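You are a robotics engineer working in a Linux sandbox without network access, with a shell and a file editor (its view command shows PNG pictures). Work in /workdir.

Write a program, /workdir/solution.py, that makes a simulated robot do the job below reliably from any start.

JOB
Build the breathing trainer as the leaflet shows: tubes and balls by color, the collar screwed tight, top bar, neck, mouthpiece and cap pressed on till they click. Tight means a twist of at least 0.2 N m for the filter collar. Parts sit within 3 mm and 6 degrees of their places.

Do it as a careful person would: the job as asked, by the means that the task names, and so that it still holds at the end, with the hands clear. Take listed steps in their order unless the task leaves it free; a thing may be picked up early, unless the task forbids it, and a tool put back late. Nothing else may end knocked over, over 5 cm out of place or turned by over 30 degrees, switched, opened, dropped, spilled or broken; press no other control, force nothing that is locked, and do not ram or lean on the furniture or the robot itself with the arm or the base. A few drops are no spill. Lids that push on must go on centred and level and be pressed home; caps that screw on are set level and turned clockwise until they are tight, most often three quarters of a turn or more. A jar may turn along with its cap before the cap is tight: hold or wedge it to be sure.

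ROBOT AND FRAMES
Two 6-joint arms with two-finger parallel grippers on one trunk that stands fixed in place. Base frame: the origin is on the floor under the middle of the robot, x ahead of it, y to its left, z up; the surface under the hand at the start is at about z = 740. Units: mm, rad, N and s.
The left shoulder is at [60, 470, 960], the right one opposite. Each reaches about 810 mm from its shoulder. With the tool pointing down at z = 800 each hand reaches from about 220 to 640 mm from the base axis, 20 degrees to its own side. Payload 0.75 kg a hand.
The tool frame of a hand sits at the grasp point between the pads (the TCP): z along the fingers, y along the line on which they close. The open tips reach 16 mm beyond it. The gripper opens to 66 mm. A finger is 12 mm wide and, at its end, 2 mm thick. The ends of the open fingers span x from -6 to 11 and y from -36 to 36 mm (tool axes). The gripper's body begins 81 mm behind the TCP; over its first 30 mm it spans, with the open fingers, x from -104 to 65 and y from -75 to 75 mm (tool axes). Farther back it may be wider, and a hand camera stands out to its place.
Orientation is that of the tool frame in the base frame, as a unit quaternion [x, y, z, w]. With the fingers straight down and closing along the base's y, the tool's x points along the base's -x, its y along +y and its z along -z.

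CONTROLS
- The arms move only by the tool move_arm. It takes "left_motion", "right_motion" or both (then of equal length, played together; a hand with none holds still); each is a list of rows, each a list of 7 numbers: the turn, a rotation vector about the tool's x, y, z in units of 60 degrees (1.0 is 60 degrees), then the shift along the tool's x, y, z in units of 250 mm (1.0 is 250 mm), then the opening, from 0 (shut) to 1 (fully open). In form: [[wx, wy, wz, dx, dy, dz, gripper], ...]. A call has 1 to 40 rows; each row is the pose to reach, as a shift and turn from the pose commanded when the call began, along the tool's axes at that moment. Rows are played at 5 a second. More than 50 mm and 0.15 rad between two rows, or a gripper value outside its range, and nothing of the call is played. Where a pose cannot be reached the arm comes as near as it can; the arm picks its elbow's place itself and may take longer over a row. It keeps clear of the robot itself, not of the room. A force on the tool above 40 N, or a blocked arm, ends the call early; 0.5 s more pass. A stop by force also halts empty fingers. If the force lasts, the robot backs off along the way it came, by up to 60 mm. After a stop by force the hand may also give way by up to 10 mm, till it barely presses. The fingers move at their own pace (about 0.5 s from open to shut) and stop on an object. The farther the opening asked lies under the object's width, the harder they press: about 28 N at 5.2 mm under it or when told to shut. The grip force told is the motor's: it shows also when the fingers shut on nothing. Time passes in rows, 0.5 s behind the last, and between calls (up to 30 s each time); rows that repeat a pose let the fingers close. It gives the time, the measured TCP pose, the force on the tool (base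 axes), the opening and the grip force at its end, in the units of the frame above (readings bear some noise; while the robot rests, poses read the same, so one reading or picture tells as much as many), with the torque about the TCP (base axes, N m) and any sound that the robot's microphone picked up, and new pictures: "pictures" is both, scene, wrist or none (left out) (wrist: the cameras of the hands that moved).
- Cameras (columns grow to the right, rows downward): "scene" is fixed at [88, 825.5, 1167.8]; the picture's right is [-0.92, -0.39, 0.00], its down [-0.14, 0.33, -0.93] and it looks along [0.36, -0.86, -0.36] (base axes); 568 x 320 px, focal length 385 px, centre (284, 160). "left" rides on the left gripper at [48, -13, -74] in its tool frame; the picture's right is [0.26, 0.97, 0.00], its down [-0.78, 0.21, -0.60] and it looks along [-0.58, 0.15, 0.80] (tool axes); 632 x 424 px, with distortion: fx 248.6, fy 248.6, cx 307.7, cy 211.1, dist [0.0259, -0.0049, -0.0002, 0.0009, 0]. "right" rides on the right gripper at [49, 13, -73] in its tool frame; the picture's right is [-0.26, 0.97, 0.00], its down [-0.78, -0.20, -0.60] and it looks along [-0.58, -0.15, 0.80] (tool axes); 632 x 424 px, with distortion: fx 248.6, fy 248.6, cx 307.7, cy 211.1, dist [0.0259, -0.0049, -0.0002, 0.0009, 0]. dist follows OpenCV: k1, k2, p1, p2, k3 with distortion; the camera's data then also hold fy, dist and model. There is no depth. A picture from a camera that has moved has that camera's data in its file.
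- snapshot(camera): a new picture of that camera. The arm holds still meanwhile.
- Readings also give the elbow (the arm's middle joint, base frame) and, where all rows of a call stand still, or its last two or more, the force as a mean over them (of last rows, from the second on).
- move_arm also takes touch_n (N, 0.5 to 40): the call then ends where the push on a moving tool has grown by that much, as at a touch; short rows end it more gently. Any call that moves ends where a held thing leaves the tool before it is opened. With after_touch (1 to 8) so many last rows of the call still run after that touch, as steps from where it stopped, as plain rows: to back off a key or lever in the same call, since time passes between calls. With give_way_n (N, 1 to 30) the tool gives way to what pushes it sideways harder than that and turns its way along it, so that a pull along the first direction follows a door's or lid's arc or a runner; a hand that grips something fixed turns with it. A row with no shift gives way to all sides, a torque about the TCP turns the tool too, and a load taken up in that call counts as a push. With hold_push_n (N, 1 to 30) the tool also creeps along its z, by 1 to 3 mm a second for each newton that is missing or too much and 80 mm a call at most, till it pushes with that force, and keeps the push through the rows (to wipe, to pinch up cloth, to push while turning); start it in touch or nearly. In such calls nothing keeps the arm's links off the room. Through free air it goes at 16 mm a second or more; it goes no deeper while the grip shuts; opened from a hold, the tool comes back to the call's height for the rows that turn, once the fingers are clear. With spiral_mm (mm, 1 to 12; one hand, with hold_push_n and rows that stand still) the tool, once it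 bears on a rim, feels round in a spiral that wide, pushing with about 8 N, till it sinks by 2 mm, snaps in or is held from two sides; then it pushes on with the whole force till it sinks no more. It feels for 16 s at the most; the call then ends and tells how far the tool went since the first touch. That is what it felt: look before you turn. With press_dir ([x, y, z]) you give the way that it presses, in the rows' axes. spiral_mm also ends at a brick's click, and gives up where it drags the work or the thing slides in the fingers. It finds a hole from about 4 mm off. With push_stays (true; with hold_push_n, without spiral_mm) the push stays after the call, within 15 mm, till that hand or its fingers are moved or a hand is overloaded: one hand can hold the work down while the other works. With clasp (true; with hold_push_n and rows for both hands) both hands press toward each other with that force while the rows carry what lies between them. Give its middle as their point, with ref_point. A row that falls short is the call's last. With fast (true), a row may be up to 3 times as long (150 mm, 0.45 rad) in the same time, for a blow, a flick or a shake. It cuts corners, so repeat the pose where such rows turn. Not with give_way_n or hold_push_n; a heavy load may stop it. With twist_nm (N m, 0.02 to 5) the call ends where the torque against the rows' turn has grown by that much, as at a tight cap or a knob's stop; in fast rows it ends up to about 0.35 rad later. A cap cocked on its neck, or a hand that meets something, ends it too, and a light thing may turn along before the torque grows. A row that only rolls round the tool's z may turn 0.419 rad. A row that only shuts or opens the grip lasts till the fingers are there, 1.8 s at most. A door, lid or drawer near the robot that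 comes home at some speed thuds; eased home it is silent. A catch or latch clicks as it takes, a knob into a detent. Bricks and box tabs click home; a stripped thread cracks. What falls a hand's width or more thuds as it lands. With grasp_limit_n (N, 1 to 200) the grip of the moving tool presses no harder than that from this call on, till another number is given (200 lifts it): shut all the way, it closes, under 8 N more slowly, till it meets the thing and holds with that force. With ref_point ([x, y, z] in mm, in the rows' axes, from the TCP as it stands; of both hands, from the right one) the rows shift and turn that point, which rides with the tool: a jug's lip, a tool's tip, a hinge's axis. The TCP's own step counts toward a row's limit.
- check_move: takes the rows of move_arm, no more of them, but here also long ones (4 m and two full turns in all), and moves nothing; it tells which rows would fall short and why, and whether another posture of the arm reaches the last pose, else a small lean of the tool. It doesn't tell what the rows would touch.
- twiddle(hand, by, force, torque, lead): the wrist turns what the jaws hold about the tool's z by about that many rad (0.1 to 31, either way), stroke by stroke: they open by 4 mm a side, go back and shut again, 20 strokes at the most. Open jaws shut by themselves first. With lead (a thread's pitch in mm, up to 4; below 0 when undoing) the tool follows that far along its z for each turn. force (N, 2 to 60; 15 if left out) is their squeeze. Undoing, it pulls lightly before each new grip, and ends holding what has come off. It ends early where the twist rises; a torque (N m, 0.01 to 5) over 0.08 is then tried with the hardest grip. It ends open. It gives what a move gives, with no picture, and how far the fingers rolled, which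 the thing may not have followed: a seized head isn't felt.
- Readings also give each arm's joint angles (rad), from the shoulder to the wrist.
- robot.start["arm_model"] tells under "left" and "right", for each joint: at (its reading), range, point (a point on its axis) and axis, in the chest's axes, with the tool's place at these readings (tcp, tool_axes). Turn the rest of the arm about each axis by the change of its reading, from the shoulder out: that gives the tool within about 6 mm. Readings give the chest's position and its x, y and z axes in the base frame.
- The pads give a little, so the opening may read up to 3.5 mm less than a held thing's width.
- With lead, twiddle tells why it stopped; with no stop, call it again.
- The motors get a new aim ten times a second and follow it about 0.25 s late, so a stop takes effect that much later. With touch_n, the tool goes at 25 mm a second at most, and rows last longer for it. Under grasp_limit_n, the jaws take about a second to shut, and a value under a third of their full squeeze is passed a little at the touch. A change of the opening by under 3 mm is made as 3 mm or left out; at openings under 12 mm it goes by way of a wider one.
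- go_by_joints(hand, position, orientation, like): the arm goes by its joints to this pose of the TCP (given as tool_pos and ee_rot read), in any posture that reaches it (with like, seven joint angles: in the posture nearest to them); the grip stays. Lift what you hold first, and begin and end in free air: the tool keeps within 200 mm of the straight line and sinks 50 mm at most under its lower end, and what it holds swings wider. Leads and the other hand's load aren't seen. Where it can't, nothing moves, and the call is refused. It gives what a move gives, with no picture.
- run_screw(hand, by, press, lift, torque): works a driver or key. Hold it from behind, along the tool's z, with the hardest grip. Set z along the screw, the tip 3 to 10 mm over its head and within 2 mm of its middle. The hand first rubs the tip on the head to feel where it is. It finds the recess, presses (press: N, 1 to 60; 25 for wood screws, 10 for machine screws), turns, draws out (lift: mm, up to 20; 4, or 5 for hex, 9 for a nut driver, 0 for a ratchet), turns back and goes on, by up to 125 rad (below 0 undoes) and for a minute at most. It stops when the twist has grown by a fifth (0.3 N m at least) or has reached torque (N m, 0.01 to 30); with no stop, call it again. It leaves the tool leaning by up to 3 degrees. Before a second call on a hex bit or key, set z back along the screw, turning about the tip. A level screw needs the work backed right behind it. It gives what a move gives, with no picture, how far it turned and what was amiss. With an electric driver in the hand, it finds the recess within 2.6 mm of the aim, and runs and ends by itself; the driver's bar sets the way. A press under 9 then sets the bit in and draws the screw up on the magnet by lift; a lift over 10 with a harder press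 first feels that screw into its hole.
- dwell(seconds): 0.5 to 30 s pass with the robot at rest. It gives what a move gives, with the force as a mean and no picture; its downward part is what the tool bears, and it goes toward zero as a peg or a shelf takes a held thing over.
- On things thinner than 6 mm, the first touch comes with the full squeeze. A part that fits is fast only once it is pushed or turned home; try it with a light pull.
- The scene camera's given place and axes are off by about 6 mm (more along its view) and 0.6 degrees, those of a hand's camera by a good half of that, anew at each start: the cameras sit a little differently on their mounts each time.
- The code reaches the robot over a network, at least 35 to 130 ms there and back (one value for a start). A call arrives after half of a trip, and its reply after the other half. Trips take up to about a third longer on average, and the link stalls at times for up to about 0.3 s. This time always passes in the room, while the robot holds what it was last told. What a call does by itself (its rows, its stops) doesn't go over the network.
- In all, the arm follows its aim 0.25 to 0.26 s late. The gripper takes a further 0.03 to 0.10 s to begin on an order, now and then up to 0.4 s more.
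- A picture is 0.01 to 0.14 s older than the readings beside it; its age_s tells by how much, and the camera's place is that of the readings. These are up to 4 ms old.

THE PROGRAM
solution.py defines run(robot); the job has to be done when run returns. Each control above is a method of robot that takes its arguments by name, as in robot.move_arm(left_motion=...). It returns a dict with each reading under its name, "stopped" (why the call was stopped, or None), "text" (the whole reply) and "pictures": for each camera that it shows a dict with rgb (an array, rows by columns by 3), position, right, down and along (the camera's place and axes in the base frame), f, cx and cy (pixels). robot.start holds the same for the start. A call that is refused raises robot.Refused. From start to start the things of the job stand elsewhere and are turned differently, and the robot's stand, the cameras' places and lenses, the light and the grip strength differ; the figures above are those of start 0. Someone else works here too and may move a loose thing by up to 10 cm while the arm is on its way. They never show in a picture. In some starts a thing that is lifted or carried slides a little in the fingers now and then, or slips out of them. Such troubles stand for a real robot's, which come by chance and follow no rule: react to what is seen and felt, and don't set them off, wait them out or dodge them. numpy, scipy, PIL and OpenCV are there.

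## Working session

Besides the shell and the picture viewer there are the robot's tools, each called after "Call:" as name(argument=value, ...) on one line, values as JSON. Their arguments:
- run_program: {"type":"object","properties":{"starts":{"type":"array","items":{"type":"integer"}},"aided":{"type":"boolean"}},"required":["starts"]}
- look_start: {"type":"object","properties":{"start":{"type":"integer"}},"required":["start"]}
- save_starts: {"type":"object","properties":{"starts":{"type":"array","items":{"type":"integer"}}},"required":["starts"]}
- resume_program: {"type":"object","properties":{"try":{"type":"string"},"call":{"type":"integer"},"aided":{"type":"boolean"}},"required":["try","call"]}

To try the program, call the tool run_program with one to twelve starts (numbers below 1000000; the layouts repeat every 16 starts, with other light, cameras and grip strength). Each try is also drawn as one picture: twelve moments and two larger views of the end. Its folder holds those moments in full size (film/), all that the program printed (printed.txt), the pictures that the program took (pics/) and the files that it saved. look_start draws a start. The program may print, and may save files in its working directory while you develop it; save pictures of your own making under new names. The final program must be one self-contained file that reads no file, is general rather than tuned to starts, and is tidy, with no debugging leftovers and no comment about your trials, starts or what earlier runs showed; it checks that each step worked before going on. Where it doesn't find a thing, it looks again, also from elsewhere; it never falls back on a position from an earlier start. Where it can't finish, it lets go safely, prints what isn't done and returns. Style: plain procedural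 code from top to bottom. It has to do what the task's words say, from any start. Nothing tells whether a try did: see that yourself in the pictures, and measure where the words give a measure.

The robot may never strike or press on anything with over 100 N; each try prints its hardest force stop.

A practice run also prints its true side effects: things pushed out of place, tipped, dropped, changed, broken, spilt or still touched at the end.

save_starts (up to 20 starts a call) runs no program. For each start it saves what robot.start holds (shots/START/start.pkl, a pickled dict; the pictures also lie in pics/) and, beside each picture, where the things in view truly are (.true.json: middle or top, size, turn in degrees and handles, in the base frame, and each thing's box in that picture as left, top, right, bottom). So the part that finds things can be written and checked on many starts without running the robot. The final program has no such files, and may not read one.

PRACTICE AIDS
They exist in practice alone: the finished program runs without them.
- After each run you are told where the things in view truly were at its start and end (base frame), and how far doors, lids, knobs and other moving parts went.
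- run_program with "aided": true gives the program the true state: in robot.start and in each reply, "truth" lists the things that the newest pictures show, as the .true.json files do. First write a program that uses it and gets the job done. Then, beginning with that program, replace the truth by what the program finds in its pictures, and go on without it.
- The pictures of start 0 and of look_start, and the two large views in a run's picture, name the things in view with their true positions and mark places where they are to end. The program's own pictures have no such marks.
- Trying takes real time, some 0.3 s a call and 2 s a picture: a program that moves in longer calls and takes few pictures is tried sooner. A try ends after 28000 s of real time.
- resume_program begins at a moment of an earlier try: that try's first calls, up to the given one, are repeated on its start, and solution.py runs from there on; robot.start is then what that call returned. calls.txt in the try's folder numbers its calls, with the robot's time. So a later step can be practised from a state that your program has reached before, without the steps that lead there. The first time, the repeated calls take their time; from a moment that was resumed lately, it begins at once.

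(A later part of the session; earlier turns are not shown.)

```bash
cd /workdir && ls && wc -l src/*.py && cat src/a_geom.py src/b_arm.py
```

```text
a.txt
b.txt
basefits2.pkl
body.py
cal009.pkl
close.pkl
crops.py
dev_head.py
err2.py
err2b.py
fg.pkl
fing.py
fitbase.py
g.pkl
lay.py
lib.py
mont.py
off.py
old
pics
refine.py
runs
shots
solution.py
src
start0
t1.py
t10.py
t11.py
t12.py
t13.py
t2.py
t3.py
t4.py
t5.py
t6.py
t7.py
t8.py
t9.py
v
vis.py
   95 src/a_geom.py
  182 src/b_arm.py
  132 src/c_models.py
  263 src/d_vision.py
   21 src/dev.py
   74 src/e_calib.py
  209 src/f_find.py
  215 src/g_plan.py
 1191 total
"""Builds the breathing trainer.

The hand cameras find the parts by fitting models of them to the pictures, and views of the base
calibrate the arms. The base is set where both hands reach it; then each part is picked up, turned
upright by way of the mat where it has to be, put in its place and checked there.
Lengths are in mm, angles in rad, poses are 4 x 4 matrices in the robot's base frame.
"""
import cv2
import numpy as np
from scipy.spatial.transform import Rotation

DEG = np.pi / 180
UP = np.array([0., 0., 1.])
TABLE_Z, MAT_Z = 740., 746.

link = {}       # the robot and its last reply
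arms = {}       # for each hand: readings, command, calibration and what it holds
poses = {}      # where each thing that is not held was last seen
seated = {}     # the parts that are in their places, with their poses on the base
sightings = []  # views of the base, for the calibration


class Trouble(Exception):
    """A step did not work."""


# ---------------------------------------------------------------- geometry

def unit(v):
    return v / np.maximum(np.linalg.norm(v, axis=-1, keepdims=True), 1e-9)


def turn(vector):
    return Rotation.from_rotvec(vector).as_matrix()


def about(axis, angle):
    """Rotations by one or many angles about the x, y or z axis (0, 1, 2)."""
    angle = np.asarray(angle, float)
    i, j = (axis + 1) % 3, (axis + 2) % 3
    R = np.zeros(angle.shape + (3, 3))
    R[..., axis, axis] = 1
    R[..., i, i] = R[..., j, j] = np.cos(angle)
    R[..., j, i] = np.sin(angle)
    R[..., i, j] = -np.sin(angle)
    return R


def frame(point=(0, 0, 0), R=np.eye(3)):
    point = np.asarray(point, float)
    T = np.zeros(np.broadcast_shapes(point.shape[:-1], R.shape[:-2]) + (4, 4))
    T[..., :3, :3], T[..., :3, 3], T[..., 3, 3] = R, point, 1
    return T


def inv(T):
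    return np.linalg.inv(T)


def place(T, points):
    return np.asarray(points, float) @ T[:3, :3].T + T[:3, 3]


def shifted(T, shift):
    return frame(T[..., :3, 3] + shift, T[..., :3, :3])


def nudged(T, step):
    """The pose after a shift (first three numbers) and a turn about its own origin (last three)."""
    return frame(T[:3, 3] + step[:3], turn(step[3:]) @ T[:3, :3])


def gap(A, B):
    """The step that takes pose B to pose A."""
    return np.r_[A[:3, 3] - B[:3, 3], Rotation.from_matrix(A[:3, :3] @ B[:3, :3].T).as_rotvec()]


def angle_between(a, b):
    return np.arccos(np.clip(unit(a) @ unit(b), -1, 1))


def swing(a, b):
    """The least rotation that takes direction a to direction b."""
    return turn(unit(np.cross(a, b)) * angle_between(a, b))


def downward(yaw, pitch=0):
    """Tool axes with the fingers down, headed by yaw and tipped forward by pitch (degrees)."""
    return about(2, np.multiply(yaw, DEG)) @ about(1, np.pi - np.multiply(pitch, DEG))


def ramp(x, low, high):
    return np.clip((x - low) / (high - low), 0, 1)


# ---------------------------------------------------------------- the arms

SIDE = {'left': 1, 'right': -1}
UPPER_ARM, FOREARM, TOOL_LENGTH, FULL_OPENING = np.array([59.55, 0, 300]), 300., 199.75, 66.
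JOINT_LOW = np.array([-2.9, -1.6, 0.6, -2.6, 0.3, -2.85])
JOINT_HIGH = np.array([2.9, 1.1, 2.9, 2.6, 2.05, 2.85])
STIFFNESS = np.array([43, 265, 227, 10.4, 37, 10.4])         # N m for each rad of lag
FRICTION = np.array([.15, .15, .37, .15, .2, .15]) * DEG     # lag that a joint needs to move ...
LOAD_FRICTION = np.array([0, .08, 0, 0, 0, 0]) * DEG         # ... and more for each N m that it bears
SAG = np.array([0, -.15, 0, 0, 0, 0]) * DEG                  # lag at rest for each N m
FLEX = np.array([0, 0, -.17, 0, .32, 0]) * DEG               # bending behind the motor for each N m


def shoulder(hand):
    return np.array([60., 470. * SIDE[hand], 960.])


def chain(hand, q):
    """Tool pose, and a point and the axis of each joint, for one or many sets of joint angles."""
    s = -SIDE[hand]
    upper = about(2, s * q[..., 0]) @ about(1, q[..., 1])
    fore = upper @ about(1, q[..., 2])
    rolled = fore @ about(2, s * q[..., 3])
    R = rolled @ about(1, q[..., 4]) @ about(2, s * q[..., 5])
    elbow = shoulder(hand) + upper @ UPPER_ARM
    wrist = elbow + FOREARM * fore[..., 2]
    root = shoulder(hand) + 0 * elbow
    points = np.stack([root, root, elbow, wrist, wrist, wrist], -2)
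    axes = np.stack([s * UP + 0 * elbow, upper[..., 1], fore[..., 1], s * fore[..., 2], rolled[..., 1],
                     s * R[..., 2]], -2)
    return frame(wrist + TOOL_LENGTH * R[..., 2], R), points, axes


def forward(hand, q):
    return chain(hand, np.asarray(q))[0]


def inverse(hand, T):
    """Joint angles for one or many tool poses, and how far they keep from their limits."""
    s = -SIDE[hand]
    wrist = T[..., :3, 3] - TOOL_LENGTH * T[..., :3, 2] - shoulder(hand)
    length, bend = np.linalg.norm(UPPER_ARM), np.arctan2(UPPER_ARM[0], UPPER_ARM[2])
    cos = np.clip(((wrist ** 2).sum(-1) - length ** 2 - FOREARM ** 2) / (2 * length * FOREARM), -1, 1)
    fold = np.arccos(cos)
    heading = np.arctan2(wrist[..., 1], wrist[..., 0])
    lean = np.arctan2(np.hypot(wrist[..., 0], wrist[..., 1]), wrist[..., 2])
    lean -= np.arctan2(FOREARM * np.sin(fold), length + FOREARM * cos)
    M = about(1, -lean - fold) @ about(2, -heading) @ T[..., :3, :3]
    q = np.stack([s * heading, lean - bend, fold + bend, s * np.arctan2(M[..., 1, 2], M[..., 0, 2]),
                  np.arccos(np.clip(M[..., 2, 2], -1, 1)), s * np.arctan2(M[..., 2, 1], -M[..., 2, 0])], -1)
    return q, np.minimum(q - JOINT_LOW, JOINT_HIGH - q).min(-1)


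def jacobian(hand, q, point):
    _, points, axes = chain(hand, q)
    return np.vstack([np.cross(axes, point - points).T, axes.T])


def weight_torque(hand, q):
    T, points, axes = chain(hand, q)
    torque = np.zeros(6)
    for joint, mass, centre in ((1, .8, .3 * points[1] + .7 * points[2]), (2, .75, .4 * points[2] + .6 * points[3]),
                                (5, .9, points[3] + 90 * T[:3, 2])):
        moments = np.cross(centre - points, -9.81e-3 * mass * UP)
        torque[:joint + 1] += (moments * axes).sum(1)[:joint + 1]
    return torque


def true_joints(hand, reading=None):
    reading = arms[hand]['reading'] if reading is None else reading
    return reading + arms[hand]['offsets'] + FLEX * weight_torque(hand, reading)


def tool(hand, reading=None):
    return forward(hand, true_joints(hand, reading))


def take_readings(reply):
    link['reply'] = reply
    for hand, arm in arms.items():
        arm['reading'] = np.delete(np.array(reply[hand + '_joint angles'], float), 2)
        arm['opening'] = reply[hand + '_opening']


def start_arms(robot):
    link['robot'] = robot
    arms.update({hand: dict(offsets=np.zeros(6), mount_error=np.zeros(6), held=None, grip=FULL_OPENING)
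                 for hand in SIDE})
    take_readings(robot.start)
    for hand, arm in arms.items():
        picture = robot.start['pictures'][hand]
        axes = np.array([picture['right'], picture['down'], picture['along']]).T
        camera = frame(picture['position'], Rotation.from_matrix(axes).as_matrix())
        arm['mount'] = inv(forward(hand, arm['reading'])) @ camera
        arm['command'] = arm['reading'].copy()
        arm['trim'] = -SAG * weight_torque(hand, arm['reading'])


def command_for(hand, q, motion=0, load=None):
    """What the motors must be told so that the joints come to q, given the way they move and a load to exert."""
    arm, weight = arms[hand], weight_torque(hand, q)
    command = q - arm['offsets'] + (SAG - FLEX) * weight + arm['trim']
    command += (FRICTION + LOAD_FRICTION * np.abs(weight)) * np.clip(motion / (.06 * DEG), -1, 1)
    if load is not None:
        point, force = load
        command += jacobian(hand, q, point)[:3].T @ force / 1000 / STIFFNESS
    return command


def play(hand, commands, picture=False):
    """Plays joint commands as rows, with more rows between them where they lie far apart."""
    arm, steps = arms[hand], []
    for a, b in zip([arm['command']] + commands, commands):
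        step = gap(forward(hand, b), forward(hand, a))
        count = 1 + int(max(np.linalg.norm(step[:3]) / 42, np.linalg.norm(step[3:]) / .13))
        steps += [a + (b - a) * (i + 1) / count for i in range(count)]
    while steps:
        batch, steps = steps[:38], steps[38:]
        moves = inv(forward(hand, arm['command'])) @ forward(hand, batch)
        rows = np.c_[Rotation.from_matrix(moves[:, :3, :3]).as_rotvec() / (60 * DEG), moves[:, :3, 3] / 250,
                     np.full(len(batch), arm['grip'] / FULL_OPENING)]
        reply = link['robot'].move_arm(**{hand + '_motion': rows.tolist()},
                                       pictures='wrist' if picture and not steps else 'none')
        take_readings(reply)
        arm['command'] = batch[-1]
        if reply['stopped']:
            arm['command'] = command_for(hand, true_joints(hand))
            if 'force' in reply['stopped'] or 'block' in reply['stopped']:
                raise Trouble('the %s arm was stopped: %s' % (hand, reply['stopped']))
            return


def follow(hand, path, picture=False):
    """Moves through a list of joint angles, leading each joint by the lag that its friction causes."""
    before = [true_joints(hand)] + path[:-1]
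    commands = [command_for(hand, q, q - last) for q, last in zip(path, before)]
    play(hand, commands + [commands[-1], command_for(hand, path[-1])], picture)
    arms[hand]['trim'] += .4 * np.clip(path[-1] - true_joints(hand), -1.5 * DEG, 1.5 * DEG)


def joint_path(hand, stations, pace=30):
    """Joint angles along straight lines between stations, at most pace mm apart, easing in at the end."""
    fine = np.vstack([np.linspace(a, b, 40) for a, b in zip(stations, stations[1:])])
    T = forward(hand, fine)
    turns = Rotation.from_matrix(T[1:, :3, :3] @ T[:-1, :3, :3].transpose(0, 2, 1)).magnitude()
    steps = np.maximum(np.linalg.norm(np.diff(T[:, :3, 3], axis=0), axis=1), 280 * turns)
    run = np.r_[0, np.cumsum(np.maximum(steps, 150 * np.abs(np.diff(fine, axis=0)).max(1)))]
    marks = np.linspace(0, run[-1], 2 + int(run[-1] / pace))[1:]
    marks = np.r_[marks[0] / 3, marks[:-1], run[-1] - marks[0] / 3, run[-1]]
    return list(np.stack([np.interp(marks, run, joint) for joint in fine.T], 1))


def joints_for(hand, T):
    q, margin = inverse(hand, T)
    if margin < -.17:
        raise Trouble('the %s arm does not reach' % hand)
    return q


def settle(hand, goal, within=1., point=(0, 0, 0)):
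    """Corrects the joints until the given point of the tool lies where the goal has it."""
    q = joints_for(hand, goal)
    for _ in range(7):
        error = place(goal, point) - place(tool(hand), point)
        if np.linalg.norm(error * [1, 1, .7]) < within and np.linalg.norm(gap(goal, tool(hand))[3:]) < .012 * within:
            break
        follow(hand, [q])


def slide(hand, goal, pace=12, picture=False):
    """Moves the tool along a straight line."""
    start = tool(hand)
    step = gap(goal, start)
    count = 1 + int(max(np.linalg.norm(step[:3]), 200 * np.linalg.norm(step[3:])) / pace)
    follow(hand, [joints_for(hand, nudged(start, step * (i + 1) / count)) for i in range(count)], picture)


def set_grip(hand, opening):
    arms[hand]['grip'] = min(opening, FULL_OPENING)
    play(hand, [arms[hand]['command']] * 3)
```

```bash
cd /workdir && cat src/c_models.py src/d_vision.py
```

```text
# ---------------------------------------------------------------- the things

def box(hue, low, high, rounding=2.):
    return dict(kind='box', hue=hue, low=np.array(low, float), high=np.array(high, float), rounding=rounding)


def cylinder(hue, bottom, top, radius, bore=0., at=(0, 0)):
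    return dict(kind='cylinder', hue=hue, low=np.array([at[0] - radius, at[1] - radius, bottom], float),
                high=np.array([at[0] + radius, at[1] + radius, top], float), radius=radius, bore=bore)


def sphere(hue, radius):
    return dict(kind='sphere', hue=hue, low=np.array([-radius, -radius, 0.]),
                high=np.array([radius, radius, 2. * radius]), radius=radius, bore=0)


def spigot(hue, bottom, top):
    return [cylinder(hue, bottom, top - 2.2, 8.7), cylinder(hue, top - 2.2, top, 6.6),
            cylinder('dark', top, top + .1, 5.5)]


COLOURS = ['red', 'yellow', 'green']
RING_X = {'red': -44., 'yellow': 0., 'green': 44.}
SOCKET = (66., -68.)
MODELS = {
    'base': [box('blue', (-95, -24, 0), (95, 24, 16.4)), box('blue', (42.5, -92, 0), (90.2, -15, 15.4)),
             box('blue', (74.3, -13, 10), (92.5, 13, 121.5)), box('blue', (-92.5, -13, 10), (-74.3, 13, 121.5)),
             cylinder('blue', 10, 31, 15, 12, SOCKET)],
    'top bar': [box('blue', (-93.3, -19, 7.4), (93.3, 19, 23)), box('clear', (-58, -13, 0), (58, 13, 8))],
    'filter': [cylinder('orange', 1, 4.3, 11.5), cylinder('orange', 0, 1, 10.6), cylinder('cream', 4.3, 21.7, 11.5),
               cylinder('orange', 21.7, 25, 11.5), cylinder('orange', 25, 26, 10.6)],
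    'collar': [cylinder('cream', 0, 24, 21.2)] + spigot('cream', 24, 38),
    'neck': [cylinder('cyan', 0, 14, 12), cylinder('cyan', 14, 58, 11.3)] + spigot('cyan', 58, 72),
    'mouthpiece': [cylinder('cream', 0, 20.6, 11.8)] + spigot('cream', 20.6, 35),
    'cap': [cylinder('purple', 0, 17.2, 11.9), cylinder('purple', 17.2, 19, 10.1)],
    'mat': [cylinder('cream', 6, 8.5, 10, 6.5, (-3, y)) for y in (155, 211, 267)],
    'leaflet': [box('cream', (0, -210, 0), (4, 210, 300), 0)],
}
PARTS = [colour + ' tube' for colour in COLOURS] + [colour + ' ball' for colour in COLOURS]
PARTS += ['top bar', 'filter', 'collar', 'neck', 'mouthpiece', 'cap']
SEATS = {'top bar': (0, 0, 114.1), 'filter': SOCKET + (16,), 'collar': SOCKET + (20,), 'neck': SOCKET + (44,),
         'mouthpiece': SOCKET + (102,), 'cap': SOCKET + (122.6,)}
for colour, ring_x in RING_X.items():
    SEATS[colour + ' tube'] = SEATS[colour + ' ball'] = (ring_x, 0, 16.4)
    MODELS['base'] += [cylinder(colour, 16.4, 25.9, 19.6, 16.6, (ring_x, 0)),
                       cylinder('dark', 16.4, 16.6, 4.6, 0, (ring_x, 0))]
    MODELS[colour + ' tube'] = [cylinder(colour, 75, 95, 15.6, 15.3), cylinder(colour, 102.5, 104, 15.7, 14),
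                                cylinder(colour, 9.4, 12.5, 15.6, 15.3), cylinder('clear', 0, 102.5, 15.2, 14.2)]
    MODELS[colour + ' ball'] = [sphere(colour, 12)]


def kind(name):
    return name.split()[-1]


def bounds(model):
    return np.min([solid['low'] for solid in model], 0), np.max([solid['high'] for solid in model], 0)


def corners(low, high):
    return np.where(np.indices((2, 2, 2)).reshape(3, -1).T[:, ::-1], high, low)


def middle(solid):
    return (solid['low'] + solid['high']) / 2


def is_round(name):
    return name not in ('base', 'top bar')


def standing(T):
    return T[2, 2] > .7


def centre(name, T):
    return place(T, np.mean(bounds(MODELS[name]), 0))


def distance(model, points):
    """How far points, given in the model's axes, lie outside it."""
    nearest = np.full(points.shape[:-1], np.inf)
    for solid in model:
        offset, half = points - middle(solid), (solid['high'] - solid['low']) / 2
        if solid['kind'] == 'sphere':
            beyond = np.linalg.norm(offset, axis=-1, keepdims=True) - half[0]
        elif solid['kind'] == 'cylinder':
            beyond = np.stack([np.hypot(offset[..., 0], offset[..., 1]), np.abs(offset[..., 2])], -1) - half[1:]
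        else:
            beyond = np.abs(offset) - half
        nearest = np.minimum(nearest, np.linalg.norm(np.maximum(beyond, 0), axis=-1) + np.minimum(beyond.max(-1), 0))
    return nearest


def row(a, b, radius, last_radius=None):
    """Spheres (centre and radius) along a line."""
    a, b = np.r_[a, radius], np.r_[b, last_radius or radius]
    return np.linspace(a, b, 2 + int(np.linalg.norm(b - a) / max(5., (a[3] + b[3]) / 2)))


def carried(T, spheres):
    """Spheres after one or many poses have moved them."""
    centres = spheres[:, :3] @ np.swapaxes(T[..., :3, :3], -1, -2) + T[..., None, :3, 3]
    return np.concatenate([centres, np.broadcast_to(spheres[:, 3:], centres.shape[:-1] + (1,))], -1)


def spheres_of(name, T):
    """Spheres that about fill the thing."""
    low, high = bounds(MODELS[name])
    if name == 'base':
        rows = [row((-84, y, 11), (84, y, 11), 11) for y in (-14, 14)] + [row((x, 0, 20), (x, 0, 112), 13) for x in (-83, 83)]
        rows += [row((x, -30, 11), (x, -82, 11), 11) for x in (53, 80)]
    elif name == 'top bar':
        rows = [row((-83, y, 11.5), (83, y, 11.5), 11.5) for y in (-8, 8)]
    elif name == 'collar':
        rows = [np.c_[about(2, np.arange(6) * 60 * DEG) @ (10, 0, 12), np.full(6, 12)], [(0, 0, 29, 9)]]
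    else:
        radius = min(high[0], high[2] / 2)
        rows = [row((0, 0, radius), (0, 0, high[2] - radius), radius)]
    return carried(T, np.vstack(rows))


def clearance(spheres, names):
    """The least distance from each set of spheres to these things."""
    flat, least = spheres.reshape(-1, 4), np.full(spheres.shape[:-1], 60.).ravel()
    for name in names:
        points, (low, high) = place(inv(poses[name]), flat[:, :3]), bounds(MODELS[name])
        near = np.flatnonzero(np.maximum(low - points, points - high).max(1) - flat[:, 3] < 30)
        least[near] = np.minimum(least[near], distance(MODELS[name], points[near]) - flat[near, 3])
    return least.reshape(spheres.shape[:-1]).min(-1)


# ---------------------------------------------------------------- pictures

HUES = ['clear', 'blue', 'red', 'yellow', 'green', 'dark', 'cream', 'purple', 'orange', 'cyan', 'mat']
FINGERTIP = np.array([0, 0, 15.7])
FINGER_EDGE = np.array([(16.6, 17.8, -25), (8.5, -.1, 15.7), (-1.5, -.3, 15.7), (-21.3, 4.9, -42)])
FINGER = np.vstack([FINGER_EDGE, [(-28, 6.5, -60), (20, 5.5, -41), (21, 27, -45), (25, 8, -58), (-20, 30, -58)]])


def project(view, points):
    """Pixels of points given in the camera's axes."""
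    x, y = np.moveaxis(np.clip(points[..., :2] / np.maximum(points[..., 2:], 1), -4, 4), -1, 0)
    k1, k2, p1, p2, _ = view['dist']
    r = np.minimum(x * x + y * y, 3)
    scale = 1 + k1 * r + k2 * r * r
    return np.stack([(x * scale + 2 * p1 * x * y + p2 * (r + 2 * x * x)) * view['f'] + view['cx'],
                     (y * scale + 2 * p2 * x * y + p1 * (r + 2 * y * y)) * view['fy'] + view['cy']], -1)


def rays(view, pixels):
    points = np.ones(pixels.shape[:-1] + (3,))
    points[..., :2] = (pixels - [view['cx'], view['cy']]) / view['f']
    for _ in range(2):
        points[..., :2] -= (project(view, points) - pixels) / view['f']
    return points


def pixels_of(view, points):
    return project(view, place(inv(view['T']), points))


def on_plane(view, pixels, height):
    """Where the rays of these pixels meet a level plane."""
    directions = rays(view, np.asarray(pixels, float)) @ view['T'][:3, :3].T
    origin = view['T'][:3, 3]
    return origin + directions * (height - origin[2]) / np.minimum(directions[..., 2:], -1e-3)


def sample(image, pixels):
    pixels = pixels.astype(np.float32)
    return cv2.remap(image, pixels[..., 0], pixels[..., 1], cv2.INTER_LINEAR, borderMode=cv2.BORDER_CONSTANT)


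def hue_maps(image):
    """For each hue, how well each pixel matches it."""
    r, g, b = np.moveaxis(image, 2, 0)
    level = (r + g + b) / 3 + 10
    capped = np.minimum(level, 120)
    maps = {'clear': 0 * r,
            'blue': ramp((b - (r + g) / 2) / level, .25, .55),
            'red': ramp((r - np.maximum(g, b)) / capped, .25, .8) * ramp((r - g) / (np.abs(r - b) + 5), .6, .8),
            'yellow': ramp((np.minimum(r, 1.2 * g) - b) / capped, .35, .85) * ramp(g / (r + 5), .5, .65),
            'green': ramp((g - np.maximum(r, b)) / capped, .22, .48),
            'cream': ramp(np.minimum(r, 1.5 * b), 60, 230),
            'cyan': ramp(np.minimum(g, 1.3 * r), 90, 250) * .7 + ramp((g - r) / level, 0, .1) * ramp(r, 80, 120) * .3,
            'mat': ramp((g - r) / level, .08, .2) * ramp((g - b) / level, -.05, .03),
            'purple': ramp((np.minimum(1.2 * r, b) - g) / level, .15, .4),
            'orange': ramp((r - b) / capped, .35, .8) * ramp((g - b) / capped, .05, .2)}
    maps['green'] = np.maximum(maps['green'], ramp(g - (r + b) / 2, 15, 35) * ramp(g, 130, 170) * ramp(g - r, 5, 20))
    for hue, chroma in (('red', r - np.maximum(g, b)), ('yellow', np.minimum(r, g) - b), ('green', g - np.maximum(r, b))):
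        lines = cv2.morphologyEx(np.maximum(chroma, 0), cv2.MORPH_TOPHAT, np.ones((7, 7)))
        maps[hue] = np.maximum(maps[hue], .7 * ramp(lines, 7, 22))
    maps['dark'] = ramp(-level, -90, -40) * (1 - maps['blue'])
    return np.stack([maps[hue] for hue in HUES])


def mount(hand):
    return nudged(frame(FINGERTIP), arms[hand]['mount_error']) @ frame(-FINGERTIP) @ arms[hand]['mount']


def locate_camera(view):
    view['T'] = tool(view['hand'], view['reading']) @ mount(view['hand'])
    return view


def both_fingers(points, opening):
    return np.array([(points + [0, opening / 2, 0]) * [1, side, 1] for side in (1, -1)])


def mask_fingers(view):
    free = np.ones(view['rgb'].shape[:2], np.float32)
    for points in place(inv(mount(view['hand'])), both_fingers(FINGER, view['opening'])):
        cv2.fillConvexPoly(free, cv2.convexHull(project(view, points).astype(np.int32)), 0)
    view['free'] = cv2.erode(free, np.ones((7, 7)))
    return view


def last_view(hand):
    """The hand camera's picture in the last reply, with its hue maps and a mask of what the fingers leave free."""
    view = dict(link['reply']['pictures'][hand], hand=hand, reading=arms[hand]['reading'], opening=arms[hand]['opening'])
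    view['image'] = cv2.GaussianBlur(view['rgb'].astype(np.float32), (0, 0), .6)
    view['maps'] = hue_maps(view['image'])
    return locate_camera(mask_fingers(view))


def cast(model, origin, directions):
    """Depth and hue of the first solid that each ray meets."""
    directions = np.where(np.abs(directions) < 1e-9, 1e-9, directions)
    depth, hue = np.full(len(directions), np.inf), np.zeros(len(directions), int)

    def through(offset, radius):
        d = directions[:, :len(offset)]
        square = (d * d).sum(1)
        along = d @ offset / square
        half = along ** 2 - (offset @ offset - radius ** 2) / square
        root = np.sqrt(np.maximum(half, 0))
        return -along - root, np.where(half > 0, root - along, -np.inf)

    for solid in model:
        offset = origin - middle(solid)
        if solid['kind'] == 'sphere':
            enter, leave = through(offset, solid['radius'])
        else:
            enter, leave = (-np.inf, np.inf) if solid['kind'] == 'box' else through(offset[:2], solid['radius'])
            for k in ((0, 1, 2) if solid['kind'] == 'box' else (2,)):
                a, b = (solid['low'][k] - origin[k]) / directions[:, k], (solid['high'][k] - origin[k]) / directions[:, k]
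                enter, leave = np.maximum(enter, np.minimum(a, b)), np.minimum(leave, np.maximum(a, b))
            if solid.get('bore'):
                a, b = through(offset[:2], solid['bore'])
                enter = np.where((enter > a) & (enter < b), b, enter)
        hit = (enter < leave) & (enter > 0) & (enter < depth)
        depth[hit], hue[hit] = enter[hit], HUES.index(solid['hue'])
    return depth, hue


def cast_scene(view, scene, pixels):
    """Depth and hue at these pixels for a list of models with their poses."""
    directions = rays(view, pixels.reshape(-1, 2))
    depth, hue = np.full(len(directions), np.inf), np.zeros(len(directions), int)
    for model, T in scene:
        camera = inv(T) @ view['T']
        low, high = bounds(model)
        turned, towards = directions @ camera[:3, :3].T, (low + high) / 2 - camera[:3, 3]
        near = np.flatnonzero(np.linalg.norm(np.cross(unit(turned), towards), axis=1) < np.linalg.norm(high - low) / 2)
        if len(near):
            d, h = cast(model, camera[:3, 3], turned[near])
            hue[near] = np.where(d < depth[near], h, hue[near])
            depth[near] = np.minimum(d, depth[near])
    return depth.reshape(pixels.shape[:-1]), hue.reshape(pixels.shape[:-1])


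def outline(model, origin, step):
    """Points on the edges and limbs of the solids as seen from origin, their tangents, and shifts for rounded edges."""
    pieces, axes = [], np.eye(3)
    for solid in (s for s in model if s['hue'] != 'clear'):
        mid, half = middle(solid), (solid['high'] - solid['low']) / 2
        if solid['kind'] == 'box':
            for k in range(3):
                run = np.arange(2 + step / 2 - half[k], half[k] - 2, step)[:, None] * axes[k]
                for a, b in ((1, 1), (1, -1), (-1, 1), (-1, -1)):
                    out = a * axes[k - 1] + b * axes[k - 2]
                    normal = unit(np.cross(axes[k], mid + out * half - origin))
                    pieces.append((mid + out * half + run, axes[k], solid['rounding'] * (normal * np.sign(normal @ out) - out)))
            continue
        towards = origin - mid
        for radius in filter(None, (solid['radius'], solid['bore'])):
            angles = np.linspace(0, 2 * np.pi, max(10, int(6.3 * radius / step)), endpoint=False)
            ring, tangents = np.moveaxis(about(2, angles), 2, 0)[:2]
            if solid['kind'] == 'sphere':
                R, k = swing(UP, towards), min(radius / np.linalg.norm(towards), 1)
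                pieces.append((mid + radius * (np.sqrt(1 - k * k) * ring + k * UP) @ R.T, tangents @ R.T, 0))
                continue
            pieces += [(mid + radius * ring + end * half[2] * UP, tangents, 0) for end in ((1, -1) if half[2] > .3 else (1,))]
        k = solid['radius'] / np.hypot(*towards[:2])
        if solid['kind'] == 'cylinder' and k < 1:
            run = np.arange(step / 2 - half[2], half[2], step)[:, None] * UP
            for angle in np.arctan2(towards[1], towards[0]) + np.array([-1, 1]) * np.arccos(k):
                pieces.append((mid + solid['radius'] * about(2, angle)[:, 0] + run, UP, 0))
    return [np.vstack([piece[k] + 0 * piece[0] for piece in pieces]) for k in range(3)]


def contour(view, model, T, others):
    """The model's visible borders between hues: points in its own axes, normals in the picture, hues on both sides."""
    seen = inv(view['T']) @ T
    origin = inv(seen)[:3, 3]
    points, tangents, shifts = outline(model, origin, max(1.2, 3.5 * np.linalg.norm(origin) / view['f']))
    depths, pixels = place(seen, points)[:, 2], project(view, place(seen, points))
    keep = (depths > 15) & (sample(view['free'], pixels[None])[0] > .99)
    points, tangents, shifts, depths, pixels = (a[keep] for a in (points, tangents, shifts, depths, pixels))
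    normals = unit(project(view, place(seen, points + .1 * tangents)) - pixels)[:, ::-1] * [1, -1]
    depth, hue = cast_scene(view, [(model, T)] + others, pixels + np.multiply.outer((-.4, .4, -1.7, 1.7), normals))
    nearest = depth[:2].min(0)
    keep = (hue[0] != hue[1]) & (hue[:2] == hue[2:]).all(0) & (nearest > depths - 5) & (nearest < depths + 8)
    return (points + shifts)[keep], normals[keep], hue[:2, keep]


def find_edges(view, pixels, normals, hue, reach):
    """For each border point, the offset along its normal to the edge that suits it best, and how well it does."""
    offsets = np.arange(-reach - 2, reach + 2.1, .5)
    lines = pixels[:, None] + offsets[:, None] * normals[:, None]
    colours = sample(view['image'], lines)
    slope = np.linalg.norm(colours[:, 5:-3] - colours[:, 3:-5], axis=2) / (colours[:, 4:-4].mean(2) / 2 + 60)
    behind = np.zeros(lines.shape[:2], np.float32)
    for hues, sign in zip(hue, (1, -1)):
        for h in np.unique(hues[hues > 0]):
            behind[hues == h] += sign * sample(view['maps'][h], lines[hues == h])
    suits = np.maximum(behind[:, 1:-7] - behind[:, 7:-1], 0) / np.sqrt((hue > 0).sum(0))[:, None]
    peak = np.zeros(slope.shape, bool)
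    peak[:, 1:-1] = (slope[:, 1:-1] >= slope[:, :-2]) & (slope[:, 1:-1] > slope[:, 2:])
    offsets = offsets[4:-4]
    quality = peak * np.minimum(2 * suits, 1) * np.minimum(5 * slope, 1) * (sample(view['free'], lines[:, 4:-4]) > .99)
    best = np.clip((quality * (1 + suits) * (1 - .5 * (offsets / reach) ** 2)).argmax(1), 1, len(offsets) - 2)
    rows = np.arange(len(best))
    a, b, c = slope[rows, best - 1], slope[rows, best], slope[rows, best + 1]
    return offsets[best] + .25 * np.clip((c - a) / np.maximum(2 * b - a - c, 1e-6), -1, 1), quality[rows, best]


def fit(views, model, T, expected, weight, others=(), reaches=(9, 5, 3, 2.5)):
    """Moves the model from T till its borders lie on the pictures' edges, drawn to the expected pose by weight.

    Gives the pose, the share of the borders that was found, their number of points, and the weight of the pictures."""
    score, count, evidence = 0., 0, np.zeros((6, 6))
    for reach in reaches:
        matches = []
        for view in views:
            points, normals, hue = contour(view, model, T, list(others))
            if len(points) >= 6:
                pixels = pixels_of(view, place(T, points))
                offsets, quality = find_edges(view, pixels, normals, hue, reach)
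                matches.append((view, points, normals, (pixels * normals).sum(1) + offsets, quality))
        if not matches:
            return dict(T=T, score=0., count=0, evidence=np.zeros((6, 6)))
        for narrowing in (2, 3, 4, 5):
            evidence, pull, hits = np.zeros((6, 6)), weight @ gap(expected, T), []
            for view, points, normals, goals, quality in matches:
                world = place(T, points)
                seen = place(inv(view['T']), world)
                slopes = np.c_[normals, -(normals * seen[:, :2]).sum(1) / seen[:, 2]] * view['f'] / seen[:, 2:]
                slopes = slopes @ view['T'][:3, :3].T
                slopes = np.c_[slopes, np.cross(world - T[:3, 3], slopes)]
                errors = goals - (project(view, seen) * normals).sum(1)
                trust = quality / (1 + (errors / max(.6, reach / narrowing)) ** 2) ** 2 * min(1, 150 / len(errors))
                evidence += slopes.T @ (slopes * trust[:, None])
                pull += slopes.T @ (errors * trust)
                hits += list(quality * np.exp(-(errors / 1.2) ** 2))
            T = nudged(T, np.linalg.solve(evidence + weight, pull))
        score, count = np.mean(hits), len(hits)
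    return dict(T=T, score=score, count=count, evidence=evidence)


def best_shift(view, model, T, span):
    """Slides the model's image over the picture by up to span pixels; gives how well it covers its hues, and where."""
    low, high = bounds(model)
    extent = pixels_of(view, place(T, corners(low, high)))
    first, last = np.clip([extent.min(0), extent.max(0)], -30, np.array(view['free'].shape[::-1]) + 30)
    step = max(1., np.sqrt(np.prod(last - first)) / 45)
    margin = int(span / step) + 1
    grid = np.stack(np.meshgrid(*[a + step * np.arange(-margin - 3, (b - a) / step + margin + 4)
                                  for a, b in zip(first, last)]), -1)
    hue = cast_scene(view, [(model, T)], grid[margin:-margin, margin:-margin])[1]
    rim = (cv2.dilate(np.uint8(hue > 0), np.ones((7, 7))) > 0) & (cv2.dilate(np.uint8(hue > 0), np.ones((3, 3))) == 0)
    free, cover = sample(view['free'], grid), np.zeros((2 * margin + 1,) * 2, np.float32)
    for h in np.unique(hue[hue > 0]):
        evidence = sample(view['maps'][h], grid) * free
        share = float(np.sqrt((hue > 0).sum() / (hue == h).sum()))
        cover += cv2.matchTemplate(evidence - .35 * free, np.float32(hue == h) * min(share, 3), cv2.TM_CCORR)
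        if HUES[h] != 'dark':
            cover -= cv2.matchTemplate(evidence, np.float32(rim) * .5 / share ** 2, cv2.TM_CCORR)
    _, best, _, at = cv2.minMaxLoc(cover)
    pivot = place(T, (low + high) / 2)
    moved = on_plane(view, pixels_of(view, pivot) + (np.array(at) - margin) * step, pivot[2])
    return best * step ** 2, shifted(T, moved - pivot)
```

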